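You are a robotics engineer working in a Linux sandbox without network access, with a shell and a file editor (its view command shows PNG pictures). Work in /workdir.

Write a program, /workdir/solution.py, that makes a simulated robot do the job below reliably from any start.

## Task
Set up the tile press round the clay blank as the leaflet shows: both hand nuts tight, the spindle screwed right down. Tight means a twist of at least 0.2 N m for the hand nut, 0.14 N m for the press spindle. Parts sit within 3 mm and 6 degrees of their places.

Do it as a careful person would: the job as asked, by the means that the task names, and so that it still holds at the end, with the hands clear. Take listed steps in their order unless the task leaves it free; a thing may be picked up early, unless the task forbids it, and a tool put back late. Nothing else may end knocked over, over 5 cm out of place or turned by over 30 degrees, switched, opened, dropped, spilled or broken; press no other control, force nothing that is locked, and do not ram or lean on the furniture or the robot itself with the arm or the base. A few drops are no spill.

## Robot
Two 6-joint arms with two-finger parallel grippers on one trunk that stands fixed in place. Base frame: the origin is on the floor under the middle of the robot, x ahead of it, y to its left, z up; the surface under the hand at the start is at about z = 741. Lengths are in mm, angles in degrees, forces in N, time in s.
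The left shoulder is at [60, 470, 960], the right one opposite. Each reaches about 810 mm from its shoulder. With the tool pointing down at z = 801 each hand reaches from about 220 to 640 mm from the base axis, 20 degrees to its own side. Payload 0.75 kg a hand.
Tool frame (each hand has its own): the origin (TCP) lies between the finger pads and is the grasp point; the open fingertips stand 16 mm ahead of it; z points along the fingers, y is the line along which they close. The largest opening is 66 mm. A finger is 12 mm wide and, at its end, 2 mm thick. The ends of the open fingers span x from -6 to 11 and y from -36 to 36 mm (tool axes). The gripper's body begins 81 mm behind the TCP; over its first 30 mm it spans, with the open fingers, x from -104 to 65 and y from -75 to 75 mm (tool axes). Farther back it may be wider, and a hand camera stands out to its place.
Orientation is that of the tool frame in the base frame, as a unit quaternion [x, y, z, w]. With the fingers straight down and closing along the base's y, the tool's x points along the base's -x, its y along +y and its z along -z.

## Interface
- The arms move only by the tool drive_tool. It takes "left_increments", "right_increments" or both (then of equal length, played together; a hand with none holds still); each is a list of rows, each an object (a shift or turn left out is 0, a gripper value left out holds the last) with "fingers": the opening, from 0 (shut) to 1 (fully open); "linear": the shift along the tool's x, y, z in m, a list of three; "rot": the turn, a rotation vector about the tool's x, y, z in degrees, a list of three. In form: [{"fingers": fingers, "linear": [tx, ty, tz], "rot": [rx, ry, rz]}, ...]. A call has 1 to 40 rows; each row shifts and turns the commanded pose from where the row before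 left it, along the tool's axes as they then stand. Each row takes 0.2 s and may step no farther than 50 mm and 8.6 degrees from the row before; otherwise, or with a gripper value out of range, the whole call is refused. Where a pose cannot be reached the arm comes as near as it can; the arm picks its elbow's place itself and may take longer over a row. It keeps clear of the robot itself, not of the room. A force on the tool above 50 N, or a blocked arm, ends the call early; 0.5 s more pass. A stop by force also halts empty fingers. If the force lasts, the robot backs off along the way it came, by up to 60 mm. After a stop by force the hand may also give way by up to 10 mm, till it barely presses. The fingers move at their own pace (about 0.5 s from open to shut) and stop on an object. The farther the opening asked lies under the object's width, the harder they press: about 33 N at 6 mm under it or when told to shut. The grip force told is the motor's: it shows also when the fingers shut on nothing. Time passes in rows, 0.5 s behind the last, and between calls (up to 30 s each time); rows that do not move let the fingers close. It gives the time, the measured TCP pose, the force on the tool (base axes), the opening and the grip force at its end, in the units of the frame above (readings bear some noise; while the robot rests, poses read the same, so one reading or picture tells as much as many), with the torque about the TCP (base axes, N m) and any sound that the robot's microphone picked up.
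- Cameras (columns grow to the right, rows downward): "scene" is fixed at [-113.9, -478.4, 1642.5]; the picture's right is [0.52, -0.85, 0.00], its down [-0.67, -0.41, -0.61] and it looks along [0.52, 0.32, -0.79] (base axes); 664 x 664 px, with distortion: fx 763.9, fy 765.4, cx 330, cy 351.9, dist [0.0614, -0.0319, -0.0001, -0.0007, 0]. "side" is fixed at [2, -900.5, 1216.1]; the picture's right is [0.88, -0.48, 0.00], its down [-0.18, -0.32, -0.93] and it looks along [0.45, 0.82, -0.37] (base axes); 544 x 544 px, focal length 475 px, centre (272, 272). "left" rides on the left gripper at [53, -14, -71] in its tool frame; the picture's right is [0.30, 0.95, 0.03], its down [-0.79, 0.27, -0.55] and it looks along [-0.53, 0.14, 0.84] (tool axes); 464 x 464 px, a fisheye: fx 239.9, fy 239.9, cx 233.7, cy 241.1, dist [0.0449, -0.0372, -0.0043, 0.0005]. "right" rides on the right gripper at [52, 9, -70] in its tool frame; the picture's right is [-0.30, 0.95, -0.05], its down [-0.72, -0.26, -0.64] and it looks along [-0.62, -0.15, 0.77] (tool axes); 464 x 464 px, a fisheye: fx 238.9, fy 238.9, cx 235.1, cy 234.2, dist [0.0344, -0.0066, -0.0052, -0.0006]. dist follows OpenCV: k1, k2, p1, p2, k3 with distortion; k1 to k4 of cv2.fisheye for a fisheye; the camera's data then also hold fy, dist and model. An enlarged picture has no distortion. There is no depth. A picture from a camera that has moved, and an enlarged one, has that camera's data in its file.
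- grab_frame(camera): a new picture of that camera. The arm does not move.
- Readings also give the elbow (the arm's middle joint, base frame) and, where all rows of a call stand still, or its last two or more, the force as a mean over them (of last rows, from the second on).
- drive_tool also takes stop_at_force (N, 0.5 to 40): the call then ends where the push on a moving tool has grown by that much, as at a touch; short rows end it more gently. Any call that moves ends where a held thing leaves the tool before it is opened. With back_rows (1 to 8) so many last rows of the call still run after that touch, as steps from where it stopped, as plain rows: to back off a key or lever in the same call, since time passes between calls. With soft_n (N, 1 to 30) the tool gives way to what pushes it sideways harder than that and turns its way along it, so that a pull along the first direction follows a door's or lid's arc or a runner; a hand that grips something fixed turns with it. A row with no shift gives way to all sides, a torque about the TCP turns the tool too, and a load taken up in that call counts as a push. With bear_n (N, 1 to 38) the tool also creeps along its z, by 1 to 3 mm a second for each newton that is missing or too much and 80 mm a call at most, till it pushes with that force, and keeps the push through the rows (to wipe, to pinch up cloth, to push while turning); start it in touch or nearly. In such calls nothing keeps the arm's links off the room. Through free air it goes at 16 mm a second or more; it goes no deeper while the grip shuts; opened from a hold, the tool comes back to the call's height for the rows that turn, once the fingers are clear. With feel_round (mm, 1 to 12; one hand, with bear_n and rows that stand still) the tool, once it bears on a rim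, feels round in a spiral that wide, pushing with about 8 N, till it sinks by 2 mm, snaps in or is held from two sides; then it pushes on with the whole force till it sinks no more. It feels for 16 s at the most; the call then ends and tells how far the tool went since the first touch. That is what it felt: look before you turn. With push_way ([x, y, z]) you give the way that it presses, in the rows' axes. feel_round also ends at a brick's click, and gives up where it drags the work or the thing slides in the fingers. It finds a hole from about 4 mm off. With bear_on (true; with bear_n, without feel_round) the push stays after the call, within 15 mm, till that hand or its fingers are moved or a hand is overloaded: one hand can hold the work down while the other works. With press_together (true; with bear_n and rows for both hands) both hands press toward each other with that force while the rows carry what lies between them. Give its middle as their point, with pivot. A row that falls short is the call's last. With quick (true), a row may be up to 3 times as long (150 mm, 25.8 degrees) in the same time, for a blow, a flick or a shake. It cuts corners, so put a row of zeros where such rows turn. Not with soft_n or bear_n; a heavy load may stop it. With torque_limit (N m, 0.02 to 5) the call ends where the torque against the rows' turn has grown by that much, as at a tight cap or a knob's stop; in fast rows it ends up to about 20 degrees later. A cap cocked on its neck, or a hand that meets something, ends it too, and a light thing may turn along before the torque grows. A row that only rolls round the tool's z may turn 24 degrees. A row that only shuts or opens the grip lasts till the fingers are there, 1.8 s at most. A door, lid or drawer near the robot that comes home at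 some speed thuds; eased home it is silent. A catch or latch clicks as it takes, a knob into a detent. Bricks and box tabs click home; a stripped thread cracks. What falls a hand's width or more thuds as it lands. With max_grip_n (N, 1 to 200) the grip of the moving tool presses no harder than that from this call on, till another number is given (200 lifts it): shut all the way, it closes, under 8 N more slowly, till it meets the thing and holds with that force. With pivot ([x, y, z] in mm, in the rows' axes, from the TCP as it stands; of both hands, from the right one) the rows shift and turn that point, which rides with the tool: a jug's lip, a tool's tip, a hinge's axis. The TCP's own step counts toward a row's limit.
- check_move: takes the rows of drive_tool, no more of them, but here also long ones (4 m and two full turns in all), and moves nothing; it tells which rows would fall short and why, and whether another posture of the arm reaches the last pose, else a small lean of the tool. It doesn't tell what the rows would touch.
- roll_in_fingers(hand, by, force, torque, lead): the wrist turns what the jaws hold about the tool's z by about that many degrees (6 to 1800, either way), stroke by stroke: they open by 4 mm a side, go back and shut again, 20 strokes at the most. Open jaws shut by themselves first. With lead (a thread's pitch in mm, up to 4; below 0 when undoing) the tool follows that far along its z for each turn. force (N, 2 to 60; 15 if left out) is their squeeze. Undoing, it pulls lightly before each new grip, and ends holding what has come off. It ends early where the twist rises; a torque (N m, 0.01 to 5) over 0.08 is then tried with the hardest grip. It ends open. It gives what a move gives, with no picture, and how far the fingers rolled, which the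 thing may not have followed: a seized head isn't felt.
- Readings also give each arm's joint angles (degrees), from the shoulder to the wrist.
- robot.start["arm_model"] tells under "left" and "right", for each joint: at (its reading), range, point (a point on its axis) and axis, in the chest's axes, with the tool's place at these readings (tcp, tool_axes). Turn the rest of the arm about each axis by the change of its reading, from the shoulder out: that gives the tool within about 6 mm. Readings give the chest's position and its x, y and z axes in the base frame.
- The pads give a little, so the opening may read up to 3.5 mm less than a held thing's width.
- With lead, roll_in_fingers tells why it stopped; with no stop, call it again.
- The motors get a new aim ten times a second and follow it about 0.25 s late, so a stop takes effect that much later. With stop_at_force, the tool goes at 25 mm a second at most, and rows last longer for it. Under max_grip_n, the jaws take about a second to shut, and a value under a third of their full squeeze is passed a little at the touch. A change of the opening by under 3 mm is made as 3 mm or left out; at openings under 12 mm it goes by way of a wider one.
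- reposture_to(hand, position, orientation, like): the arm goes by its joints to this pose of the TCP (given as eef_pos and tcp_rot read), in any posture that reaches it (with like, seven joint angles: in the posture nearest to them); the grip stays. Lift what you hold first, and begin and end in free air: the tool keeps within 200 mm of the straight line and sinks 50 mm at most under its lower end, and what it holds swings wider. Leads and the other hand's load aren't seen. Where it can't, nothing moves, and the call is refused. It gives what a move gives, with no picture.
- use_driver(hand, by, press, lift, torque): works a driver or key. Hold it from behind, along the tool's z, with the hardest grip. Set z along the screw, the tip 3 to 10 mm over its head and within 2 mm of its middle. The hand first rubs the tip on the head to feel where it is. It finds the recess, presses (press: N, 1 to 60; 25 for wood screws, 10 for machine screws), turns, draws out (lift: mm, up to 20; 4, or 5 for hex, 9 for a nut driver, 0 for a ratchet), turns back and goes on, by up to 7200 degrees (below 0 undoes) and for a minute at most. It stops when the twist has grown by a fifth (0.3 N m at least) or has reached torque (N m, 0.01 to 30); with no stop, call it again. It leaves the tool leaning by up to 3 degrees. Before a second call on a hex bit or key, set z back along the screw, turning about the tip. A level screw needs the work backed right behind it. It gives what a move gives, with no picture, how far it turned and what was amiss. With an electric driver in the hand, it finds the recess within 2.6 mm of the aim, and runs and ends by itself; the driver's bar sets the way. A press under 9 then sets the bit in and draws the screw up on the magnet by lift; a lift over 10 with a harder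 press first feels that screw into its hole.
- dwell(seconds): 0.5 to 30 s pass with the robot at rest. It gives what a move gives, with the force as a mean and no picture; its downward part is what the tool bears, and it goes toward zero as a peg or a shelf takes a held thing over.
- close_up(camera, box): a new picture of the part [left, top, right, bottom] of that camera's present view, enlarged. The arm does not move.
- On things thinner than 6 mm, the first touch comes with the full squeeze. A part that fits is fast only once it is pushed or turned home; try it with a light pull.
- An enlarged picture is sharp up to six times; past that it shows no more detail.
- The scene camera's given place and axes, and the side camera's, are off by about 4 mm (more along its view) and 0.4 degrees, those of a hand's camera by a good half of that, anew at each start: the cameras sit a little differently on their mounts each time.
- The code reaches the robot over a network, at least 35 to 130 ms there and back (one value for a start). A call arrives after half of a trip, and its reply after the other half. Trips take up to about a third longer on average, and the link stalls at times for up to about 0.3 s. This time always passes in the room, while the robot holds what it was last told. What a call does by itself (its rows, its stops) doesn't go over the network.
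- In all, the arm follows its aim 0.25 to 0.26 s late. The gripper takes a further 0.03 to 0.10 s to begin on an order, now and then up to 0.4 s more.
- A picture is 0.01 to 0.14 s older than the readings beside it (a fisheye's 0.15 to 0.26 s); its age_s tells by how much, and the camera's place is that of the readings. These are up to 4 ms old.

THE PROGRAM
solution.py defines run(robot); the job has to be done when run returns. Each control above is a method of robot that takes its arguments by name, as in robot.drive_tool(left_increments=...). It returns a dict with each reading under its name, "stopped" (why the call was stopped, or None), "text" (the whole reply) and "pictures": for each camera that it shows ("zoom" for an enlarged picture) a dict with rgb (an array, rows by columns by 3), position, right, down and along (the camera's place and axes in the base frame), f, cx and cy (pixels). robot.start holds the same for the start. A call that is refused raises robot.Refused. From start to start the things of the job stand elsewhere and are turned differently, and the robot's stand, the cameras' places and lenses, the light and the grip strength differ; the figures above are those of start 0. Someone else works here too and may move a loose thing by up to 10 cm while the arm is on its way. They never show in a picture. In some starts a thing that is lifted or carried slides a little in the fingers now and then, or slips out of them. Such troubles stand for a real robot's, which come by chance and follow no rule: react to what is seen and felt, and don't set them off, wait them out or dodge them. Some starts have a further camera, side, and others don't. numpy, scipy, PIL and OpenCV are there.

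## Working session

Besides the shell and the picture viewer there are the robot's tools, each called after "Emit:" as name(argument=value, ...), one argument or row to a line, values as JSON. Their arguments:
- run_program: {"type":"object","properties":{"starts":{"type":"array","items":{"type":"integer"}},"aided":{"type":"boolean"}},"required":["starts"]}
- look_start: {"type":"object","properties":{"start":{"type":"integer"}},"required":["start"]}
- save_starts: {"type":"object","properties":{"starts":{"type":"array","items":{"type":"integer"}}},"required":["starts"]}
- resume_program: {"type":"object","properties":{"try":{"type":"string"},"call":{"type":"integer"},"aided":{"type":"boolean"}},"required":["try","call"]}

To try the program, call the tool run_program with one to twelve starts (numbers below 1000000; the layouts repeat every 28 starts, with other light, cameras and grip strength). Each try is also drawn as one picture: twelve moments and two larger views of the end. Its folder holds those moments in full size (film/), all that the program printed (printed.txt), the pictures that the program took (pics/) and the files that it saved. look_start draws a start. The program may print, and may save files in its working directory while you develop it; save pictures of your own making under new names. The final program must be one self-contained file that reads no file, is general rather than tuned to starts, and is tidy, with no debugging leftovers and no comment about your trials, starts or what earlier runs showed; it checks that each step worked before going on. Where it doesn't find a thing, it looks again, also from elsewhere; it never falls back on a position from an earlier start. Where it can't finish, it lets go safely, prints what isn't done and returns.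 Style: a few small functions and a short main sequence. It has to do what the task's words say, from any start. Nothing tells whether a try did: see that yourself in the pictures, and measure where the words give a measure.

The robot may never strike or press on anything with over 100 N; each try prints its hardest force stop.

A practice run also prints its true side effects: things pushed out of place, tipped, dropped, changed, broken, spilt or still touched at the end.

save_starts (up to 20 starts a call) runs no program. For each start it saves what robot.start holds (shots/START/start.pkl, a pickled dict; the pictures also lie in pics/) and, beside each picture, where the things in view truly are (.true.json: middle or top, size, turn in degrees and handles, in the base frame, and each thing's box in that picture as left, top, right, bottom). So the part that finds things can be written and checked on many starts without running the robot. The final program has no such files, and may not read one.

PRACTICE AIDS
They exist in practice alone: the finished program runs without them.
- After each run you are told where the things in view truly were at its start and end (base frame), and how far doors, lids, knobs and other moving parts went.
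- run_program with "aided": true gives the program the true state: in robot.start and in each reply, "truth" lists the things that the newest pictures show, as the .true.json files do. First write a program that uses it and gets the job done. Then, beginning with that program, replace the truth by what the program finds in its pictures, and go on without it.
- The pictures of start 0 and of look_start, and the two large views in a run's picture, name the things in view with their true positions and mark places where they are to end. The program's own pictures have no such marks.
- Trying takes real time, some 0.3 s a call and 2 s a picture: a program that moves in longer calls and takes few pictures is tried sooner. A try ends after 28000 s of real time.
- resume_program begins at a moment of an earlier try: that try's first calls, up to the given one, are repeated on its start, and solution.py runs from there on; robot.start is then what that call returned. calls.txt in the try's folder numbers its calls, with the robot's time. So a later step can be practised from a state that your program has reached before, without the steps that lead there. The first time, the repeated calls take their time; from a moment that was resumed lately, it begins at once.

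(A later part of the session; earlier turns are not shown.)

```bash
cd /workdir && wc -l src/*.py && cat src/85_base.py && cat src/90_main.py
```

```text
   79 src/10_geometry.py
  107 src/20_shapes.py
  148 src/30_view.py
  224 src/40_arm.py
   97 src/45_parts.py
  102 src/50_calibrate.py
  175 src/60_detect.py
  190 src/70_bench.py
   89 src/75_plan.py
  141 src/80_handle.py
  126 src/85_base.py
  140 src/88_press.py
   39 src/90_main.py
 1657 total


# ---------------------------------------------------------------- bringing the base within reach
# Places and directions on the table are complex numbers here. Pulled by a post, the base follows like a trailer.

TRAIL, DRAG_STEP, DRAG_STEPS = 165.0, 10.0, 13
DRAG_WAYS = np.exp(1j * np.radians(ROUND))
PLATE = np.ravel(np.linspace(-100, 100, 11)[:, None] + 1j * np.linspace(-50, 50, 5))


def flat(vector):
    return complex(*vector[:2])


def spatial(places):
    return np.stack([np.real(places), np.imag(places), 0 * np.real(places)], -1)


def base_pose(bench, centre, axis):
    return shift(centre.real, centre.imag, bench.table) @ spin(np.angle(axis, deg=True))


def strain(bench, centres, axes):
    """How hard it is, with the base standing so, to reach its threads with an upright hand and to bring it the pins."""
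    spots = np.multiply.outer(axes, [POSTS[0], 0, POSTS[1]]) * bench.scale + centres[..., None]
    spans = np.array([abs(spots - flat(arm.shoulder)) + [0, 8, 0] for arm in bench.arms])
    fetching = [max(abs(flat(pin.middle - arm.shoulder)) for pin in bench.all("pin")) < 660 for arm in bench.arms]
    span, pins = spans.min(0).max(-1), spans[fetching][..., 1].min(0, initial=999)
    return np.maximum(span - 500, 0) / 70 + np.clip(span - 540, 0, 20) / 30 + 10 * (span > 560) + np.clip(pins - 580, 0, 100) / 25


def dragged(bench, centres, axes):
    """The base's centre and axis at each step of a drag in each direction, by the post that its axis points to."""
    posts, axes, steps = (centres + axes * POSTS[1] * bench.scale)[:, None], axes[:, None], []
    for _ in range(DRAG_STEPS):
        posts, axes = posts + DRAG_STEP * DRAG_WAYS, np.exp(1j * np.angle(axes * TRAIL * bench.scale + DRAG_STEP * DRAG_WAYS))
        steps.append((posts - axes * POSTS[1] * bench.scale, axes))
    return np.stack(steps, -1)


def plan_drags(bench, loose):
    """The drags, each as the base's poses on its way, that bring it within reach past the fewest loose parts."""
    room = clearance(bench.area & (bench.heights([bench.base] + loose) == 0))
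    tight = np.clip(1 - room / 25, 0, 1) ** 2
    tags = sum(grown(footprint(part.points), 14).astype(np.uint8) << k for k, part in enumerate(loose))
    centres, axes = np.array([flat(bench.base.middle)]), np.array([flat(bench.base.frame[:, 0])])
    costs, met, plans, best = np.zeros(1), np.zeros(1, np.uint8), [[]], (strain(bench, centres, axes)[0], [])
    for _ in range(4):
        centres, axes, costs, met, plans = np.tile(centres, 2), np.r_[axes, -axes], np.tile(costs, 2), np.tile(met, 2), plans * 2
        ways = dragged(bench, centres, axes)
        under = cells(spatial(np.complex64(ways[0, ..., None] + ways[1, ..., None] * PLATE * bench.scale)))
        pushed = (DRAG_WAYS / axes[:, None]).real < -0.3
        costs = (costs[:, None] + 1 + NEVER * pushed)[..., None] + np.cumsum(0.02 + tight[under].sum(-1) / 2, -1)
        met = met[:, None, None] | np.bitwise_or.accumulate(np.bitwise_or.reduce(tags[under], -1), -1)
        totals = costs + np.unpackbits(met[..., None], -1).sum(-1) + strain(bench, *ways)
        order = np.argsort(totals, None)
        coarse = np.c_[(ways[0].ravel() / 20).round(), (2 * ways[1].ravel() ** 2).round()][order]
        keep = np.unravel_index(order[np.sort(np.unique(coarse, axis=0, return_index=True)[1])[:80]], totals.shape)
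        plans = [plans[i] + [np.c_[(centres[i], axes[i]), ways[:, i, j, :k + 1]].T] for i, j, k in zip(*keep)]
        centres, axes, costs, met = ways[0][keep], ways[1][keep], costs[keep], met[keep]
        best = min(best, (totals.min(), plans[0]), key=lambda found: found[0])
    log("drags", best[0], [len(way) - 1 for way in best[1]])  #DEV
    return [[base_pose(bench, *state) for state in way] for way in best[1]]


def drag_grasp(bench, post, pull):
    """The arm and the grasp that suit best to pull the base by the post at this place."""
    grasps, widths, _ = bench.base.grasps(bench.arms[0])
    tools, maps = bench.base.frame @ grasps, crowding(bench, bench.base)
    slippery = (1 - (tools[:, :3, 1] @ unit(pull)) ** 2) * np.where(leaning(tools) < 28, 6, 1)
    costs = np.array([sum(pose_costs(bench, arm, pose(pull * share) @ tools, opening_for(widths[0]), maps) for share in (0, 0.5, 1))
                      for arm in bench.arms]) + slippery + NEVER * (norm((tools[:, :3, 3] - post)[:, :2], axis=1) > 40)
    arm, number = np.unravel_index(costs.argmin(), costs.shape)
    log("drag grasp", costs.min(), arm, "lean", leaning(tools[number]), "along", tools[number, :3, 1] @ unit(pull), pull)  #DEV
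    if costs.min() >= NEVER:
        raise Lost("no hand can pull the base within reach")
    return bench.arms[arm], grasps[number]


def drag_base(bench, base, way):
    """Pulls the base along a way by one of its posts, unless it no longer stands where that way begins."""
    if norm(gap(way[0], base.frame)) > 15:
        return
    post, end = (apply(frame, X * POSTS[1] * bench.scale) for frame in (way[0], way[-1]))
    pull = end - post + 3 * unit(end - post)
    arm, grasp = drag_grasp(bench, post, pull)
    reach_for(bench, arm, base, grasp, 36)
    if arm.grip(0) < 8:
        raise Trouble("the fingers did not get hold of the post")
    log("post", arm.value("opening"))  #DEV
    start = aim = arm.tool()
    with suppress(Stopped):
        for share in (0.3, 0.65, 1):
            lag = gap(aim, arm.tool())[:3] * [1, 1, 0]
            before, aim = aim, pose(pull * share + unit(lag) * min(norm(lag), 45)) @ start
            arm.follow(straight(before, aim, 4))
    log("dragged", gap(arm.tool(), start), arm.value("opening"), arm.value("ft_force"))  #DEV
    arm.line(arm.tool())
    let_go(arm, 115)
    base.frame = way[-1]
    bench.search(base)
    log("drag error", gap(base.frame, way[-1]), "turn", gap(way[-1], way[0])[5])  #DEV


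def hemmed_in(bench, part, frame):
    """Whether no hand could take the part with the base standing in this pose."""
    before, bench.base.frame = bench.base.frame, frame
    cost = grasp_costs(bench, part, [part.frame]).min()
    bench.base.frame = before
    return cost > grasp_costs(bench, part, [part.frame]).min() + 1


def bring_base_within_reach(bench):
    """Drags the base to where an upright hand can turn its nuts and spindle, and first clears the way."""
    loose = [part for part in bench.parts[1:] if part.kind in GRIPS and part.kind != "pin"]
    for _ in range(16):
        drags = plan_drags(bench, loose)
        if not drags:
            return
        swept = np.any([footprint(apply(frame, bench.base.shape.points)) for way in drags for frame in way[1:]], 0)
        blocking = [part for part in loose if grown(swept, 12)[cells(part.points)].any() or hemmed_in(bench, part, drags[-1][-1])]
        if blocking:
            persist(set_aside, bench, min(blocking, key=lambda part: grasp_costs(bench, part, [part.frame]).min()), grown(swept, 30))
        else:
            persist(drag_base, bench, bench.base, drags[0])
    raise Lost("the base does not come within reach")


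# ---------------------------------------------------------------- the job

# The leaflet's steps: the part, its place along the base, its height there, and the height at which its fit begins.
STEPS = ([("pin", x, PIN_FOOT, PLATE_TOP) for x in HOLES]
         + [("die", 0, 20.8, 53.5), ("mould", 0, 30, 53.5), ("clay", 0, 34, 50), ("punch", 0, 45, 50), ("crossbar", 0, POST_TOP, STUD_TOP)]
         + [("nut", x, 119, STUD_TOP) for x in POSTS] + [("spindle", 0, 84.6, 115)])


def assemble(bench, part, *seat):
    """Does one step of the leaflet, or what is left of it."""
    if part.place is None:
        mount(bench, part, *seat)
    check_seat(bench, part)
    if part.kind in THREADS:
        screw(bench, part)


def run(robot):
    bench, steps = Bench(robot), list(STEPS)
    DEBUG.get("begin", lambda b: None)(bench)  #DEV
    try:
        bench.survey()
        DEBUG["mark"](bench, "survey")  #DEV
        bring_base_within_reach(bench)
        while steps:
            kind, *seat = steps[0]
            DEBUG["mark"](bench, f"step {len(STEPS) - len(steps)} {kind}")  #DEV
            persist(assemble, bench, next(part for part in bench.all(kind) if part.place is None), *seat)
            steps.pop(0)
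        print("The press is set up.")
    except (Trouble, Lost, robot.Refused) as trouble:
        print(f"Given up, as {trouble}. Not done: {', '.join(step[0] for step in steps)}.")
        log("GIVEN UP", __import__("traceback").format_exc())  #DEV
    for arm in sorted(bench.arms, key=lambda arm: arm.tool()[2, 3]):
        with suppress(Trouble, robot.Refused):
            empty_hand(bench, arm)
            bench.travel(arm, arm.rest_pose())
```

```bash
cd /workdir && cat src/10_geometry.py src/40_arm.py
```

```text
from contextlib import suppress
from itertools import product, repeat

import cv2
import numpy as np
from scipy.optimize import linprog
from scipy.spatial import ConvexHull
from scipy.spatial.distance import cdist
from scipy.spatial.transform import Rotation

inv, norm = np.linalg.inv, np.linalg.norm
X, Y, Z = np.eye(3)
DEBUG = {}  #DEV


# ---------------------------------------------------------------- poses (4 x 4; mm and degrees)

def pose(place=(0, 0, 0), axes=np.eye(3)):
    result = np.eye(4)
    result[:3, :3], result[:3, 3] = axes, place
    return result


def turn(vector):
    return cv2.Rodrigues(np.radians(np.asarray(vector, float)))[0]


def turn_vector(axes):
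    return Rotation.from_matrix(axes[:3, :3]).as_rotvec(degrees=True)


def shift(x=0.0, y=0.0, z=0.0):
    return pose((x, y, z))


def spin(angle, axis=Z):
    return pose(axes=turn(axis * angle))


def apply(frame, points):
    return np.asarray(points) @ frame[:3, :3].T + frame[:3, 3]


def nudged(frame, step):
    """The frame shifted by step[:3] and turned about its own origin by step[3:6]."""
    return pose(frame[:3, 3] + step[:3], turn(step[3:6]) @ frame[:3, :3])


def gap(goal, frame):
    """The step that nudges the frame onto the goal."""
    return np.r_[goal[:3, 3] - frame[:3, 3], turn_vector(goal[:3, :3] @ frame[:3, :3].T)]


def between(start, goal, share):
    return nudged(start, gap(goal, start) * share)


def heading(vector):
    return np.degrees(np.arctan2(vector[1], vector[0]))


def tilt(frame):
    return np.degrees(np.arccos(np.clip(frame[2, 2], -1, 1)))


def levelled(frame):
    """The pose set upright, where it is nearly so."""
    return pose(frame[:3, 3]) @ spin(heading(frame[:3, 0])) if tilt(frame) < 2.5 else frame


def unit(vectors):
    return vectors / (norm(vectors, axis=-1, keepdims=True) + 1e-12)
LOGFILE = []  #DEV
def log(*words):  #DEV
    np.set_printoptions(suppress=True, linewidth=200, precision=2)  #DEV
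    words = [round(float(w), 2) if isinstance(w, (float, np.floating)) else w for w in words]  #DEV
    print(int(DEBUG["t"]()) if "t" in DEBUG else "", *words, file=LOGFILE[0] if LOGFILE else None, flush=True)  #DEV
def snap(tag, view, *groups):  #DEV
    DEBUG.get("snap", lambda *a: None)(tag, view, *groups)  #DEV


# ---------------------------------------------------------------- arms

UPPER_ARM, FOREARM, HAND = np.array([59.55, 0, 300]), 300.0, 199.7
LOW_STOP = np.array([-175, -104, 22, -175, 8, -175]) + 2.0
HIGH_STOP = np.array([175, 70, 155, 175, 126, 175]) - 2.0
DOWN = spin(180, Y)
TIP = shift(4.4, 0, 16.3)
WIDE_OPEN = 66.0
FINGER = np.r_[box((-0.4, 9.2), (0, 1.8), [16.4]), box((-19.6, 19.6), (5.4, 22), [-38])]
JAW = [FINGER, box((-24, 25), (6, 23), (-38, -81))]
JAWS = {side: [hull(piece * [1, side, 1]) for piece in JAW] for side in (1, -1)}
PALM = [np.r_[box((-19, 19), (-75, 75), (-81, -105)), box((-33, 33), (-75, 75), (-92, -100))],
        box((-35, 28), (-30, 30), (-100, -225)), box((-108, -35), (-26, 26), (-96, -145))]


def forward(joints):
    """The tool's pose, from the shoulder."""
    upper = turn(Z * joints[0]) @ turn(Y * joints[1])
    lower = upper @ turn(Y * joints[2])
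    axes = lower @ turn(Z * joints[3]) @ turn(Y * joints[4]) @ turn(Z * joints[5])
    return pose(upper @ UPPER_ARM + lower[:, 2] * FOREARM + axes[:, 2] * HAND, axes)


def backward(frames):
    """The joint angles for tool poses given from the shoulder, whatever their stops."""
    wrist, upper = frames[..., :3, 3] - frames[..., :3, 2] * HAND, norm(UPPER_ARM)
    span = np.clip(norm(wrist, axis=-1), 10, upper + FOREARM - 1e-3)
    crank, waist = np.arctan2(UPPER_ARM[0], UPPER_ARM[2]), np.arctan2(wrist[..., 1], wrist[..., 0])
    lift = np.arccos(unit(wrist)[..., 2]) - np.arccos((upper ** 2 + span ** 2 - FOREARM ** 2) / (2 * upper * span))
    bend = np.arccos((span ** 2 - upper ** 2 - FOREARM ** 2) / (2 * upper * FOREARM))
    axes = Rotation.from_euler("YZ", -np.stack([lift + bend, waist], -1)).as_matrix() @ frames[..., :3, :3]
    return np.degrees(np.stack([waist, lift - crank, bend + crank, np.arctan2(axes[..., 1, 2], axes[..., 0, 2]),
                                np.arccos(np.clip(axes[..., 2, 2], -1, 1)),
                                np.arctan2(axes[..., 2, 1], -axes[..., 2, 0])], -1))


def rows_between(start, goal):
    """Rows of drive_tool that lead from one commanded pose to another."""
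    step = gap(goal, start)
    count = int(max(norm(step[:3]) / 48, norm(step[3:]) / 8.4)) + 1
    frames = [between(start, goal, k / count) for k in range(count + 1)]
    moves = [inv(a) @ b for a, b in zip(frames, frames[1:])]
    return [{"linear": (move[:3, 3] / 1000).tolist(), "rot": turn_vector(move).tolist()} for move in moves]


def straight(start, goal, pace):
    """The poses on a straight way at so many mm a row."""
    count = int(max(norm(gap(goal, start)[:3]) / pace, norm(gap(goal, start)[3:]) / 6)) + 1
    return [between(start, goal, k / count) for k in range(1, count + 1)]


def drag(joints, ways):
    """By how much friction makes each joint's reading differ from its command, given the way it last went."""
    reach = norm(forward(joints)[:2, 3])
    return np.where(ways > 0, [-0.12, -0.4, -0.2, -0.1, -0.15, -0.12], [0.12, 0.0025 * reach, 0.3, 0.1, 0.15, 0.12])


class Trouble(Exception):
    """A step did not work. Astray are further things that have to be found anew."""

    def __init__(self, why, *astray):
        super().__init__(why)
        self.astray = astray


class Stopped(Trouble):
    """The robot ended a move early."""


class Lost(Exception):
    """The job cannot go on."""


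class Arm:
    """One arm. Poses are true ones: the readings, corrected by trim (joints, shoulder's place, camera's turn)."""

    def __init__(self, robot, side):
        self.robot, self.side, self.reply, self.rested = robot, side, robot.start, False
        self.sign = 1 if side == "left" else -1
        self.shoulder = np.add(robot.start["chest position"], robot.start["arm_model"][side]["point"][1])
        self.lens = robot.start["pictures"][side]
        self.aim = self.reading()
        self.bracket = inv(self.aim) @ camera_pose(self.lens)
        self.trim, self.ways = np.zeros(12), np.ones(6)
        self.calibrated, self.load, self.hold, self.barred = False, None, None, []

    @property
    def mount(self):
        """The camera's pose in the tool's frame."""
        return pose(axes=turn(self.trim[9:])) @ self.bracket

    def value(self, name):
        return np.array(self.reply[f"{self.side}_{name}"])

    def reading(self):
        return pose(self.value("eef_pos"), Rotation.from_quat(self.value("tcp_rot")).as_matrix())

    def joints(self, read=None):
        return backward(pose(-self.shoulder) @ (self.reading() if read is None else read))

    def tool(self, joints=None):
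        joints = self.joints() if joints is None else joints
        return pose(self.shoulder + self.trim[6:9]) @ forward(joints + self.trim[:6])

    def solve(self, frames):
        """The joint readings at which the tool has these poses."""
        return backward(pose(-self.shoulder - self.trim[6:9]) @ frames) - self.trim[:6]

    def leeway(self, frames):
        """How many degrees the joints stay off their stops at these poses."""
        joints = self.solve(frames)
        return np.minimum(joints + np.minimum(self.trim[:6], 0) - LOW_STOP, HIGH_STOP - joints).min(-1)

    def hand(self, opening):
        """The corners of the hand's convex pieces, in the tool's frame."""
        jaws = [(piece + Y * opening / 2) * [1, side, 1] for piece in JAW for side in (1, -1)]
        return jaws + PALM + [apply(self.mount, box((-9, 9), (-9, 9), (-17, -1)))]

    def hand_points(self, opening):
        return np.vstack([skin(piece, 6 if k < 2 else 11) for k, piece in enumerate(self.hand(opening))])

    def send(self, rows, aim, **options):
        """Plays rows that end at the commanded pose aim."""
        self.rested = False
        for first in range(0, len(rows), 40):
            self.reply = self.robot.drive_tool(**{f"{self.side}_increments": rows[first:first + 40]}, **options)
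            if self.reply["stopped"]:
                self.aim = self.reading()
                raise Stopped(f"the {self.side} arm was stopped: {self.reply['stopped']}")
        self.aim = aim
        DEBUG.get("trace", lambda *a: None)(self, rows)  #DEV

    def follow(self, frames, **options):
        """Goes through these poses, commanding each joint ahead by its lag."""
        rows, aim, joints = [], self.aim, self.joints()
        for frame in frames:
            before, joints = joints, self.solve(self.within_reach(frame))
            self.ways = np.where(abs(joints - before) > 0.05, np.sign(joints - before), self.ways)
            ahead = self.command(joints)
            rows, aim = rows + rows_between(aim, ahead), ahead
        self.send(rows, aim, **options)

    def command(self, joints):
        return pose(self.shoulder) @ forward(joints - drag(joints, self.ways))

    def within_reach(self, frame):
        """The pose, drawn towards the shoulder as far as the arm's length needs."""
        inward = unit((self.shoulder - apply(frame, -Z * HAND)) * [1, 1, 0])
        for step in range(0, 100, 2):
            if self.leeway(pose(inward * step) @ frame) > -1.5:
                return pose(inward * step) @ frame
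        raise Trouble(f"the {self.side} arm cannot reach {frame[:3, 3].round()}")

    def route(self, start, goal):
        """The poses on a way by the joints, one for each row."""
        ends = self.solve(start), self.solve(goal)
        frames = [self.tool(joints) for joints in np.linspace(*ends, 13)]
        rows = 12 * max(max(norm(gap(b, a)[:3]) / 36, norm(gap(b, a)[3:]) / 7.5) for a, b in zip(frames, frames[1:]))
        return [self.tool(joints) for joints in np.linspace(*ends, int(rows) + 2)]

    def go(self, frames, trust=1.0):
        """A move through free air, from which the arm learns how far it comes to rest off its command."""
        self.follow(frames)
        self.aim = between(self.aim, self.command(self.joints()), trust)

    def line(self, goal, pace=15.0, **options):
        self.follow(straight(self.tool(), goal, pace), **options)

    def rise(self, height, pace=8.0):
        self.go(straight(self.tool(), shift(z=height) @ self.tool(), pace))

    def descent(self, goal, height):
        """A way straight down to a pose from at least this height: shorter moves stick and jump."""
        top = shift(z=max(height, self.tool()[2, 3] - goal[2, 3] - 6)) @ goal
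        return straight(self.tool(), top, 10) + straight(top, goal, 4.5)

    def lower(self, goal, tolerance):
        """Comes down to a pose through free air, and does so again while the fingertips land too far off."""
        for count in range(10):
            self.go(self.descent(goal, 12), max(0.7 * 0.7 ** count, 0.35))
            miss = norm(gap(goal @ TIP, self.tool() @ TIP)[:3] * [1, 1, 0.5])
            log("   lower", gap(goal @ TIP, self.tool() @ TIP))  #DEV
            if miss < tolerance + 0.12 * count or (count > 0 and miss > 7):
                break
        if miss > 7:
            self.barred.append(goal)
            raise Trouble(f"the {self.side} arm does not get to {goal[:3, 3].round()}")

    def bear(self, force, seconds=0.2, **options):
        """Presses straight down with this force. Tells whether feeling round, if asked for, found a hole."""
        with suppress(Stopped):
            self.send([{} for _ in range(round(seconds * 5))], self.aim, bear_n=force, push_way=(-self.tool()[2, :3]).tolist(), **options)
        self.aim = self.reading()
        return "sank" in str(self.reply["stopped"])

    def roll(self, angle, pace=22.5, **options):
        """Turns the hand about its own axis, clockwise as seen from the wrist. Tells whether it went all the way."""
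        count = int(np.ceil(abs(angle) / pace))
        with suppress(Stopped):
            self.send([{"rot": [0, 0, float(angle) / count]} for _ in range(count)], self.aim @ spin(angle), **options)
            return True
        return False

    def grip(self, opening, force=200):
        self.send([{"fingers": min(1.0, float(opening) / WIDE_OPEN)}], self.aim, max_grip_n=force)
        return float(self.value("opening"))

    def look(self, points=None):
        """A picture from the hand's camera: the whole of it, or the part round these points."""
        if not self.rested:
            self.reply, self.rested = self.robot.dwell(seconds=0.5), True
        if points is None:
            return View(self, self.robot.grab_frame(camera=self.side)["pictures"][self.side])
        wide = View(self, self.lens)
        pixels = np.clip(wide.project(points), 0, wide.size)
        half = int(np.clip(np.ptp(pixels, axis=0).max() / 2 + 1, wide.size / 11, wide.size / 2))
        x, y = (int(c) for c in np.clip((pixels.min(0) + pixels.max(0)) / 2, half, wide.size - half))
        reply = self.robot.close_up(camera=self.side, box=[x - half, y - half, x + half, y + half])
        return View(self, reply["pictures"]["zoom"])

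    def rest_pose(self):
        return self.tool(np.array([10.0 * self.sign, -30, 120, 0, 90, 0]))
```

```bash
cd /workdir && cat src/70_bench.py src/80_handle.py
```

```text
# ---------------------------------------------------------------- the workbench

# Where the left hand looks from: place, turn about the upright, lean about x and y. The right hand mirrors it.
LOOKOUTS = [(330, 300, 990, 0, 0, 0), (520, 320, 990, 40, 0, -12), (500, 200, 960, -150, 0, 0), (520, 40, 980, -70, -18, -18),
            (400, 90, 940, -90, 0, 0), (300, 40, 980, 30, -15, 12), (400, 200, 930, 100, 10, -18)]
LOOSE = ["base", "crossbar", "punch", "mould", "pin holder", "clay", "spindle holder", "die", "nut", "nut", "spindle"]
SURE = 0.38
STAND_FRONT, STAND_TOP = 180, 835


def lookouts(arm, twist=0):
    for x, y, z, yaw, roll, pitch in LOOKOUTS:
        yield pose((x, y * arm.sign, z), turn((roll * arm.sign, pitch, 0))) @ spin(yaw * arm.sign + twist) @ DOWN


def around(points, margin):
    return (points[::5, None] + box(*[(-margin, margin)] * 2, [0])).reshape(-1, 3)


class Bench:
    """All that is known of the table and the things on it."""

    def __init__(self, robot):
        self.robot, self.arms = robot, [Arm(robot, side) for side in ("left", "right")]
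        self.parts, self.table, self.scale, self.chance = [], NOMINAL_TABLE, 0.96, np.random.default_rng(0)
        self.area, self.clutter = np.ones(GROUND.shape[:2], bool), np.full(GROUND.shape[:2], 135, np.float32)

    def all(self, kind):
        return [part for part in self.parts if part.kind == kind]

    @property
    def base(self):
        return self.parts[0]

    def stand(self, margin):
        """A map of how high the robot's own stand rises over the table."""
        return np.float32((STAND_TOP + margin - self.table) * (GROUND[..., 0] < STAND_FRONT + margin))

    def heights(self, skip=(), below=np.inf):
        """A map of how high things stand over the table."""
        result = np.maximum(self.clutter, self.stand(0))
        for part in self.parts:
            for piece in part.shape.pieces if part not in skip else []:
                corners = apply(part.frame, piece)
                height = np.float32(corners[:, 2].max() - self.table)
                result = np.maximum(result, footprint(corners) * height * (height < below))
        return result

    def solids(self, skip=()):
        return [solid for part in self.parts if part not in skip for solid in part.solids]

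    def travel(self, arm, goal):
        """Takes the hand and its load up, across over all that is in the way, and down to the goal."""
        other = self.arms[arm is self.arms[0]]
        if norm(gap(goal, arm.rest_pose())) > 1 and norm(gap(other.rest_pose(), other.tool())[:3]) > 40:
            self.travel(other, other.rest_pose())
        points = arm.hand_points(float(arm.value("opening")))
        if arm.load:
            points = np.r_[points, apply(arm.hold, arm.load.shape.points)]
        start, goal = arm.tool(), arm.within_reach(goal)
        route, heights = arm.route(start, goal), grown(self.heights([arm.load]), 24) + self.table + 20
        levels = np.array([f[2, 3] + (heights[cells(apply(f, points))] - apply(f, points)[:, 2]).max() for f in route])
        levels[[0, -1]] = np.maximum(levels[[0, -1]], (start[2, 3], goal[2, 3]))
        steps = np.maximum(abs(np.subtract.outer(*[np.arange(len(route))] * 2)) - 1, 0)
        levels = (levels - 16 * steps).max(1)
        levels = np.minimum(np.maximum.accumulate(levels), np.maximum.accumulate(levels[::-1])[::-1])
        route = [shift(z=z - frame[2, 3]) @ frame for z, frame in zip(levels, route)]
        arm.go(straight(start, route[0], 22) + route[1:] + straight(route[-1], goal, 18))

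    def tour(self, twist=0):
        """Pictures of the whole table from both hands."""
        views = []
        for arm in self.arms:
            for frame in lookouts(arm, twist):
                if arm.leeway(frame) > 0:
                    self.travel(arm, frame)
                    views.append(arm.look())
                    arm.calibrated = arm.calibrated or calibrate_camera(arm.look(apply(arm.tool(), FINGERTIPS)))
        DEBUG.get("tour", lambda v: None)(views)  #DEV
        return views

    def survey(self):
        """Calibrates the arms and finds all things, with further tours till all are found."""
        views = []
        for twist, least in ((0, SURE), (60, 0.85 * SURE), (-60, 0.65 * SURE)):
            views += self.tour(twist)
            self.table = calibrate_arms(self.arms, views)
            top = top_view(views, self.table)
            self.area = table_area(top)
            for _ in range(2):
                self.scale, self.table = measure_scale(self.find_all(LOOSE[:2], views, 0), views)
            found = self.find_all(LOOSE, views, least)
            if sum(part.kind != "spindle holder" for part in found) == len(LOOSE) - 1:
                return self.take_stock(found, top)
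        raise Trouble("not all parts of the press were found")

    def find_all(self, kinds, views, least):
        found = []
        for kind in kinds:
            part = Part(kind, self.scale)
            part.frame, score = best_of([detect(part, rest, views, self.table, grown(self.area, 4), found) for rest in part.rests], 0.08)
            log("found", kind, score)  #DEV
            found += [part] * bool(score > least)
        return found

    def take_stock(self, found, top):
        """Notes the parts, the pins in their holder, and whatever else lies on the table."""
        self.parts = found
        holder = self.all("pin holder")[0]
        self.parts += [Part("pin", self.scale, holder.frame @ pose(self.scale * place)) for place in PINS_IN_HOLDER]
        strange = self.area & ((abs(top[..., 1:]).max(2) > 0.16) | (top[..., 0] < -1.0))
        for part in self.parts:
            strange &= ~grown(footprint(part.points), 22)
        strange = ~grown(~grown(~grown(~strange, 8), 60), 50)
        self.clutter = np.float32(50 * strange)

    def group(self, part):
        """The parts that are fitted to a picture as one with this one, the leading one first."""
        if part is self.base or part.place is not None:
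            return [self.base] + [other for other in self.parts if other.place is not None]
        rack = self.all("pin holder") + [pin for pin in self.all("pin") if "taken from" not in pin.nests]
        return rack if part in rack else [part]

    def locate(self, view, part, reach=12):
        """Brings the pose of a part on the table, and of those that go with it, up to date. Tells how sure it is."""
        group = self.group(part)
        if view.arm.load:
            view.arm.load.frame = view.tool @ view.arm.hold
        lead, blockers = group[0], self.solids(group)
        members = [(other.shape, inv(lead.frame) @ other.frame) for other in group]
        guesses = [lead.frame] + ([settle_on_table(lead, [view], lead.frame, reach, blockers)[0]] if reach else [])
        slack = (10, 10, 0.6 if view.arm.load else 3, 0.3, 0.3, 10)
        frame, score = best_of([fit([view], members, levelled(guess), slack, 2.5, blockers) for guess in guesses], 0.03)
        log("locate", part.kind, score, gap(frame, lead.frame))  #DEV
        snap("locate " + part.kind, view, (members, frame, blockers))  #DEV
        if score > SURE:
            for other, (_, local) in zip(group, members):
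                other.frame = frame @ local
        return score

    def watch_press(self, view, reach=12):
        if self.locate(view, self.base, reach) < 0.75 * SURE:
            raise Trouble("the press is not where it was", self.base)

    def overlook(self, point):
        """Two pictures of the surroundings of a point, from the nearer hand."""
        arm, views = self.arms[bool(point[1] < 0)], []
        arm.grip(WIDE_OPEN)
        for side in (-1, 1):
            axes = spin(heading(point - arm.shoulder) + 40 * side) @ spin(8, Y) @ DOWN
            self.travel(arm, pose((point[0], point[1], self.table + 200)) @ axes @ shift(45))
            views.append(arm.look())
        return views

    def seek(self, part, views, radius):
        """The likeliest pose of a part within this radius of where it was, and how sure it is."""
        others = [other for other in self.parts if other not in self.group(part)]
        allowed = self.area & (norm((GROUND - part.middle)[..., :2], axis=2) < radius)
        rests = part.rests[:1] if part.kind == "pin" else part.rests
        found = [detect(part, rest, views, self.table, allowed, others) for rest in rests]
        if max(score for _, score in found) < 1.8 * SURE:
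            surface = self.table - grown(-self.heights(self.group(part), 65), 2)
            found += [detect(part, rest, views, self.table, allowed, others, surface) for rest in rests]
        for nest in part.nests.values():
            near, blockers = facing(views, nest[:3, 3]), self.solids([part])
            score = fit(near, part.alone, nest, (1, 1, 2, 1, 1, 10), 3, blockers)[1] if near else 0
            found.append((nest, score * (1.3 if part.kind == "pin" else 0.8)))
        log("search", part.kind, radius, np.array([(tilt(f), s) for f, s in found]).ravel())  #DEV
        return best_of(found, 0.06)

    def search(self, part):
        """Finds a part again that is not where it was thought to be: first nearby, then on the whole table."""
        group, views = self.group(part), self.overlook(part.middle)
        DEBUG.get("searched", lambda *a: None)(self, part, views)  #DEV
        lead, (frame, score) = group[0], self.seek(group[0], views, 170)
        if score < 1.3 * SURE:
            views += self.tour()
            DEBUG.get("searched", lambda *a: None)(self, part, views)  #DEV
            frame, score = best_of([(frame, score), self.seek(lead, views, 2000)], 0.08)
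        if score < 0.8 * SURE:
            raise Lost(f"the {part.kind} is nowhere to be seen")
        snap("search", views[0], (lead.alone, frame, []))  #DEV
        alike = [frame @ twin for twin in lead.twins] if tilt(frame) < 6 else [frame]
        change = min(alike, key=lambda found: norm(gap(found, lead.frame)[3:])) @ inv(lead.frame)
        for other in group:
            other.frame = change @ other.frame
        if frame is lead.nests.get("taken from"):
            del lead.nests["taken from"]


# ---------------------------------------------------------------- taking and leaving things

def reach_for(bench, arm, part, grasp, opening):
    """Brings the open fingers round a part, watching it on the way."""
    arm.grip(opening)
    before = part.middle
    bench.travel(arm, shift(z=part.points[:, 2].max() - apply(part.frame @ grasp, TIP[:3, 3])[2] + 35) @ part.frame @ grasp)
    if bench.locate(arm.look(), part) < SURE or norm(part.middle - before) > 14:
        raise Trouble(f"the {part.kind} is not where it was")
    for height, tolerance in ((part.points[:, 2].max() - apply(part.frame @ grasp, TIP[:3, 3])[2] + 8, 3.0), (0, 1.5)):
        arm.lower(shift(z=height) @ part.frame @ grasp, tolerance)
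        if bench.locate(arm.look(), part, 0) < 0.75 * SURE:
            raise Trouble(f"the {part.kind} has been moved")


def pick(bench, arm, part, number):
    """Takes a part with the grasp of that number, and lifts it clear."""
    grasp, width, _ = (column[number] for column in part.grasps(arm))
    reach_for(bench, arm, part, grasp, opening_for(width))
    log("pick", part.kind, "off", gap(part.frame @ grasp, arm.tool()))  #DEV
    if np.ptp(part.points[:, 2]) < 9:
        arm.bear(2, 1.0)
    hold = inv(arm.tool()) @ part.frame
    opening = arm.grip(0, SQUEEZE.get(part.kind, 200))
    log("gripped", opening, width, arm.value("finger_force"))  #DEV
    if not -4.5 < opening - width < 3:
        raise Trouble(f"the fingers did not get hold of the {part.kind}")
    arm.load, arm.hold = part, shift(y=-(hold @ grasp @ TIP)[1, 3]) @ hold
    if len(bench.group(part)) > 1:
        part.nests["taken from"] = part.frame
    arm.rise(32, 5)


def find_in_hand(view, part, hold):
    """The pose of a held part and the share of its edges found. The farther it seems to have slid, the more clearly
    the picture has to say so."""
    pinch, axes, steps = view.tool @ TIP, view.tool[:3, :3], np.linspace(-7.7, 7.7, 23)
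    local, shifts = inv(TIP) @ hold, box(steps, [0], steps + 3) @ axes.T
    fits = [fit([view], [(part.shape, local)], pinch, (0.7, 0.4, 0.3, 0.8, 0.5, 1.5), 1.2, axes=axes)]
    for angle in range(-16, 17, 4):
        guess = slide([view], part.shape, [pinch @ spin(cant, X) @ spin(angle, Y) @ local for cant in (0, -3, 3)], shifts)
        fits.append(fit([view], [(part.shape, local)], guess @ inv(local), (5, 0.5, 5, 2, 8, 2), 1.5, axes=axes))
    doubts = [0] + [0.05 + 0.009 * norm(gap(frame, pinch)) for frame, _ in fits[1:]]
    frame, score = fits[np.argmax([score - doubt for (_, score), doubt in zip(fits, doubts)])]
    log("hold", part.kind, fits[0][1], gap(inv(pinch) @ fits[0][0], np.eye(4)), score, gap(inv(pinch) @ frame, np.eye(4)))  #DEV
    snap("hold " + part.kind, view, ([(part.shape, local)], fits[0][0], []), *[([(part.shape, local)], frame, [])] * (frame is not fits[0][0]))  #DEV
    return frame @ local, score


def measure_hold(arm):
    """Measures how the load sits in the fingers, and tells whether it was recognised there."""
    part = arm.load
    view = arm.look(None if np.ptp(part.shape.points) > 85 else around(apply(arm.tool() @ arm.hold, part.shape.points), 18))
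    frame, score = find_in_hand(view, part, arm.hold)
    if view.opening < 3:
        raise Trouble(f"the {part.kind} has slipped out of the fingers")
    if score > 0.5 * SURE:
        arm.hold, part.frame = inv(view.tool) @ frame, frame
    return score > 0.5 * SURE


def let_go(arm, height=45):
    """Opens the fingers a little and draws them up."""
    arm.load = None
    arm.grip(float(arm.value("opening")) + 13)
    arm.rise(height)


def put(bench, arm, frame):
    """Lays the load on the table."""
    part = arm.load
    bench.travel(arm, shift(z=25) @ frame @ inv(arm.hold))
    measure_hold(arm)
    arm.lower(shift(z=9) @ frame @ inv(arm.hold), 5.0)
    arm.line(shift(z=-3) @ frame @ inv(arm.hold), 4)
    part.frame = frame
    let_go(arm)
    if bench.locate(arm.look(), part) < SURE:
        raise Trouble(f"the {part.kind} did not stay where it was laid")


def fetch(bench, part, goals, costs, avoid=np.False_):
    """Takes a part so that it can be brought to one of the goals. Gives the arm that holds it and the goal's number."""
    for _ in range(6):
        arm, grasp, frame, goal = next_move(bench, part, goals, costs, avoid)
        pick(bench, arm, part, grasp)
        if goal is not None:
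            return arm, goal
        put(bench, arm, frame)
    raise Trouble(f"the {part.kind} does not come to lie as a hand needs it")


def set_aside(bench, part, avoid):
    """Moves a part out of an area."""
    goals = free_poses(bench, part, 150, part.may_rest(), avoid)
    arm, goal = fetch(bench, part, goals, grasp_costs(bench, part, goals))
    put(bench, arm, goals[goal])


def lay_down(bench, arm):
    """Lays the load on any free spot: the way it usually lies, or else with the hand upright."""
    part = arm.load
    arm.rise(50, 5)
    for rests in (part.may_rest(), [part.lying(DOWN @ pose(axes=arm.hold[:3, :3]))]):
        frames = np.reshape(free_poses(bench, part, 400, rests), (-1, 1, 4, 4)) @ np.array(part.twins)
        tools = frames.reshape(-1, 4, 4) @ inv(arm.hold)
        costs = pose_costs(bench, arm, tools, opening_for(arm.value("opening")), crowding(bench, part))
        if costs.min(initial=NEVER) < NEVER:
            return put(bench, arm, tools[costs.argmin()] @ arm.hold)


def empty_hand(bench, arm):
    """Lays down what the hand still holds, and draws it up clear of everything."""
    for _ in range(2):
        if arm.load:
            arm.load.frame = arm.tool() @ arm.hold
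        if arm.load and arm.value("opening") > 3:
            with suppress(Trouble):
                lay_down(bench, arm)
    if arm.load or arm.tool()[2, 3] < bench.table + 190:
        let_go(arm, max(10, bench.table + 200 - arm.tool()[2, 3]))


def persist(step, bench, part, *details):
    """Does a step with a part. After any trouble it frees the hands, finds the part anew and tries again."""
    astray = []
    for _ in range(7):
        try:
            for thing in dict.fromkeys(astray):
                for arm in bench.arms:
                    empty_hand(bench, arm)
                bench.search(thing)
            return step(bench, part, *details)
        except Trouble as trouble:
            print(f"Trying again, as {trouble}.")
            log("TROUBLE", trouble)  #DEV
            DEBUG["truth"](bench, bench.arms[0], part.kind)  #DEV
            astray = [*trouble.astray, part]
    raise Lost(f"there is no end of trouble with the {part.kind}")
```

```bash
cd /workdir && cat src/88_press.py src/75_plan.py
```

```text
# ---------------------------------------------------------------- putting parts into the press

CLAY_DROP, FIRM_TWIST = 13.7, 0.4
# A thread's pitch, the part's height once it is screwed down, and the twist in N m at which it is tight.
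THREADS = {"nut": (1.25, 111.3, 0.2), "spindle": (1.5, 74.5, 0.14)}


def seat_costs(bench, part, places, depth):
    """How awkward each grasp is at these places in the press. The camera is to see the base and the spindle's tip,
    and the elbow is to stay bent: a stretched arm jerks."""
    grasps, _, firm = part.grasps(bench.arms[0])
    tools = places[:, None] @ grasps
    outward = np.maximum(tools[:, None, :, 0, 0] * np.sign(places[0, 0, 3]), 0)
    aslant = abs(np.degrees(np.arcsin(grasps[:, 2, 0])) + 22) * (part.kind == "spindle")
    above = (bench.base.frame @ shift(z=depth + 10) @ tools).reshape(-1, 4, 4)
    elbows = np.stack([arm.solve(above)[:, 2].reshape(len(places), -1) for arm in bench.arms], 1)
    stretch = np.interp(elbows, (30, 45, 60), (3, 0.8, 0))
    return grasp_costs(bench, part, bench.base.frame @ places) + NEVER * ~firm + 0.3 * outward + 0.1 * aslant + stretch


def press_home(bench, arm, place, depth):
    """Lets the load down into its fit, and feels for that where it lands on the rim. Tells whether it went in."""
    for options in ({"seconds": depth / 13 + 1.6}, {"feel_round": 4}):
        found = arm.bear(5, **options)
        log("felt", options, gap(inv(bench.base.frame) @ arm.tool() @ arm.hold, place), arm.value("ft_force"), DEBUG["said"](arm))  #DEV
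        bench.locate(arm.look(), bench.base, 0)
        miss = gap(inv(bench.base.frame) @ arm.tool() @ arm.hold, place)
        log("seen", miss)  #DEV
        if miss[2] < min(3.5, 0.3 * depth) + 1.5 * found and norm(miss[:2]) < 5:
            return True
    return False


def insert(bench, arm, place, depth):
    """Brings the load down to its place in the press, through a fit that begins depth above it."""
    def goal(height):
        return bench.base.frame @ shift(z=height) @ place @ inv(arm.hold)

    bench.travel(arm, goal(depth + 25))
    for _ in range(4):
        if not measure_hold(arm):
            raise Trouble(f"the {arm.load.kind} has shifted in the fingers")
        bench.watch_press(arm.look())
        arm.lower(goal(depth + 6), 0.7)
        log("lined", depth, gap(inv(bench.base.frame) @ arm.tool() @ arm.hold, place), arm.value("ft_force"))  #DEV
        if arm.load.kind == "clay":
            fingertips = apply(goal(0), arm.hand_points(40))[:, 2].min()
            return arm.line(goal(bench.all("mould")[0].points[:, 2].max() + 2 - fingertips), 4)
        if press_home(bench, arm, place, depth):
            return
        arm.rise(goal(depth + 25)[2, 3] - arm.tool()[2, 3], 5)
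    raise Trouble(f"the {arm.load.kind} does not go in")


def mount(bench, part, x, z, entry):
    """Puts a part in its place in the press. The fingers can't follow the clay into the mould: it slides the last bit."""
    seats = pose(bench.scale * (X * x + Z * z)) @ np.array(part.twins)
    drop = bench.scale * CLAY_DROP * (part.kind == "clay")
    places, depth = shift(z=drop) @ seats, bench.scale * (entry - z) - drop
    fell_in, goal = norm(apply(bench.base.frame @ seats[0], part.shape.middle) - part.middle) < 6, 0
    if not fell_in:
        arm, goal = fetch(bench, part, bench.base.frame @ places, seat_costs(bench, part, places, depth))
        part.nests["seat"] = bench.base.frame @ seats[goal]
        insert(bench, arm, places[goal], depth)
        let_go(arm)
    part.place, part.frame = seats[goal], bench.base.frame @ seats[goal]


def check_seat(bench, part):
    """Looks whether a part sits in its place in the press."""
    view = min(bench.arms, key=lambda arm: norm(arm.tool()[:3, 3] - part.middle)).look()
    bench.locate(view, bench.base, 6)
    frame, score = fit([view], part.alone, part.frame, (2, 2, 3, 2, 2, 10), 3, bench.solids([part]))
    log("mounted", part.kind, score, gap(frame, part.frame))  #DEV
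    snap("mounted", view, (part.alone, frame, bench.solids([part])))  #DEV
    if score < 0.5 * SURE or norm(gap(frame, part.frame)[:2]) > 4:
        part.place = None
        raise Trouble(f"the {part.kind} does not sit in its place")


# ---------------------------------------------------------------- screwing

def wound_back(arm, part):
    """The upright grasp on a nut or knob that leaves the wrist the longest stroke."""
    grasp = shift(z=GRIPS[part.kind][0][1] * part.scale) @ DOWN @ shift(-0.5, 0, -TIP[2, 3])
    return min((twin @ grasp for twin in part.twins), key=lambda way: (arm.solve(part.frame @ way)[5] - LOW_STOP[5] - 8) % 360)


def take_knob(bench, arm, part):
    """Winds the wrist back and sets the open fingers round a nut or knob on its thread."""
    grasp = wound_back(arm, part)
    arm.roll(arm.solve(part.frame @ grasp)[5] - arm.joints()[5])
    view = arm.look()
    bench.watch_press(view, 0)
    frame, score = fit([view], part.alone, part.frame, (1, 1, 1, 0.3, 0.3, 15), 3)
    log("knob", score, gap(frame, part.frame), "hand", gap(arm.tool(), frame @ grasp))  #DEV
    snap("knob", view, (part.alone, frame, []))  #DEV
    if norm(gap(frame @ grasp, arm.tool())[:3] * [1, 1, 0.7]) > 2:
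        arm.lower(frame @ grasp, 1.8)


def stroke(arm, wanted):
    """Turns what is between the fingers: lightly while it runs free, then firmly and step by step up to the
    wanted twist. Gives the highest twist felt."""
    if arm.grip(0, 14) < 15:
        raise Trouble("the fingers hold nothing to turn")
    if arm.roll(HIGH_STOP[5] - 8 - arm.joints()[5], torque_limit=0.12):
        return 0.0
    log("stop", arm.joints()[5], arm.value("wrist_torque"), DEBUG["said"](arm))  #DEV
    arm.grip(0)
    twists = [0.0]
    while max(twists) < wanted and len(twists) < 14 and arm.joints()[5] < HIGH_STOP[5] - 3:
        arm.roll(3)
        twists.append(arm.value("wrist_torque")[2])
    log("twists", np.array(twists), arm.value("opening"), DEBUG["said"](arm))  #DEV
    return max(twists)


def screw(bench, part):
    """Turns a nut or the spindle down its thread till it is tight."""
    pitch, seat, tight = THREADS[part.kind]
    arm = min(bench.arms, key=lambda arm: norm(arm.shoulder - part.middle))
    opening, twist = GRIPS[part.kind][0][3] * part.scale + 15, 0.0
    arm.grip(opening)
    bench.travel(arm, shift(z=30) @ part.frame @ wound_back(arm, part))
    bench.watch_press(arm.look())
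    for _ in range(12):
        take_knob(bench, arm, part)
        before, earlier = arm.joints()[5], twist
        twist = stroke(arm, FIRM_TWIST)
        turned, left = arm.joints()[5] - before, part.place[2, 3] - seat * part.scale
        log("stroke", turned, left, twist, arm.value("wrist_torque"), arm.value("ft_force"), arm.value("opening"))  #DEV
        part.place = shift(z=-min(pitch * turned / 360, left)) @ part.place @ spin(-turned)
        part.frame = bench.base.frame @ part.place
        arm.grip(opening)
        if left < 4 and (twist >= FIRM_TWIST or min(twist, earlier) > tight + 0.08):
            return arm.rise(35)
    raise Trouble(f"the {part.kind} does not get tight")


# ---------------------------------------------------------------- choosing grasps

NEVER, PER_MOVE, BACK_OF_TABLE = 1e3, 0.7, 600
SPOTS = box(range(230, 580, 15), range(-330, 480, 15), [0])


def opening_for(width):
    return min(WIDE_OPEN, width + 12)


def leaning(tools):
    return np.degrees(np.arccos(np.clip(-tools[..., 2, 2], -1, 1)))


def crowding(bench, part):
    """Maps of the heights of all other things, with ever wider margins round them."""
    heights = bench.heights([part])
    return np.stack([np.maximum(grown(heights, margin), bench.stand(room)) for margin, room in ((2, 0), (4, 10), (8, 16), (12, 22))], -1)


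def pose_costs(bench, arm, tools, opening, maps):
    """How awkward each of these tool poses is, from lean, reach and room round the hand; NEVER where it can't be."""
    costs, lean = np.full(len(tools), NEVER), leaning(tools)
    use = np.flatnonzero(lean < 63)
    leeway = np.minimum(arm.leeway(tools[use]), arm.leeway(shift(z=25) @ tools[use])) if len(use) else use
    use, leeway = use[leeway > 0], leeway[leeway > 0]
    hand = np.float32(arm.hand_points(opening))
    slack = np.float32(bench.table + 0.04 * (TIP[2, 3] - hand[:, 2]) - 1)
    for first in range(0, len(use), 500):
        batch = use[first:first + 500]
        points = hand @ np.float32(tools[batch, :3, :3]).transpose(0, 2, 1) + np.float32(tools[batch, None, :3, 3])
        hits = (points[..., 2:] - slack[:, None] < maps[cells(points)]).any(1)
        costs[batch] = hits @ [NEVER, 1.0, 0.3, 0.1] + (lean[batch] / 60) ** 2
    costs[use] += np.interp(leeway, (0, 4, 22), (4, 0.4, 0))
    for barred in arm.barred:
        costs += 3 * (norm((tools - barred) * [150, 150, 150, 1], axis=(1, 2)) < 80)
    return costs


def grasp_costs(bench, part, frames):
    """For each pose of the part, each arm and each grasp, how awkward it is to take or leave it there."""
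    (grasps, widths, firm), maps = part.grasps(bench.arms[0]), crowding(bench, part)
    costs = np.zeros((len(frames), 2, len(grasps)))
    for (k, arm), width in product(enumerate(bench.arms), set(widths)):
        tools = (np.array(frames)[:, None] @ grasps[widths == width]).reshape(-1, 4, 4)
        costs[:, k, widths == width] = pose_costs(bench, arm, tools, opening_for(width), maps).reshape(len(frames), -1)
    return costs + 0.3 * ~firm


def clearance(free):
    """A map of how far each free cell is from the nearest that is not."""
    return cv2.distanceTransform(free.astype(np.uint8), cv2.DIST_L2, 5) * CELL


def free_poses(bench, part, count, rests, avoid=np.False_):
    """A spread of poses in which the part could be laid on the table, the more the nearer to the robot's middle."""
    room = clearance(~grown(~bench.area, 14) & (bench.heights([part]) == 0) & (GROUND[..., 0] < BACK_OF_TABLE) & ~avoid)
    attitudes, found = [spin(yaw) @ rest for yaw in ROUND for rest in rests], []
    for k, attitude in enumerate(attitudes):
        points = apply(attitude, part.shape.points)
        points = np.r_[points[ConvexHull(points[:, :2]).vertices], points[::10]]
        found += [(*spot[:2], k, spare) for spot, spare in zip(SPOTS, room[cells(SPOTS[:, None] + points)].min(1)) if spare > 12]
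    found = np.reshape(found, (-1, 4))
    appeal = np.minimum(found[:, 3], 35) / (1 + (found[:, 1] / 150) ** 2)
    chosen = found[np.argsort(bench.chance.exponential(size=len(found)) / appeal)[:count]]
    return [shift(x, y, bench.table) @ attitudes[int(k)] for x, y, k, _ in chosen]


def next_move(bench, part, goals, goal_costs, avoid=np.False_):
    """The first move (arm, grasp's number, pose, its number if it's a goal) on the easiest way of the part to any goal.
    The part is laid down on the way where that lets a hand take it better."""
    now = grasp_costs(bench, part, [part.frame])
    frames, costs = list(goals), goal_costs
    for count in (100, 400):
        if (now + costs).min() > (1.3 if count == 100 else 4):
            stops = free_poses(bench, part, count, part.may_rest(), avoid)
            at_stops, onward = grasp_costs(bench, part, stops), goal_costs.min(0)
            for _ in range(2):
                via = at_stops + (at_stops + onward).min((1, 2), keepdims=True) + PER_MOVE * (5 if part.kind == "pin" else 1)
                onward = np.minimum(onward, via.min(0))
            frames, costs = frames + stops, np.concatenate([costs, via])
    k, arm, grasp = np.unravel_index((now + costs).argmin(), costs.shape)
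    log("plan", part.kind, (now + costs).min(), "now", now[0, arm, grasp], "direct", (now + goal_costs).min(), "arm", arm, "goal" if k < len(goals) else "via", frames[k][:3, 3],  #DEV
        "lean", leaning(part.frame @ part.known_grasps[0][grasp]), leaning(frames[k] @ part.known_grasps[0][grasp]), "w", part.known_grasps[1][grasp])  #DEV
    if (now + costs).min() >= NEVER:
        raise Trouble(f"no hand can bring the {part.kind} to its place")
    return bench.arms[arm], grasp, frames[k], k if k < len(goals) else None
```

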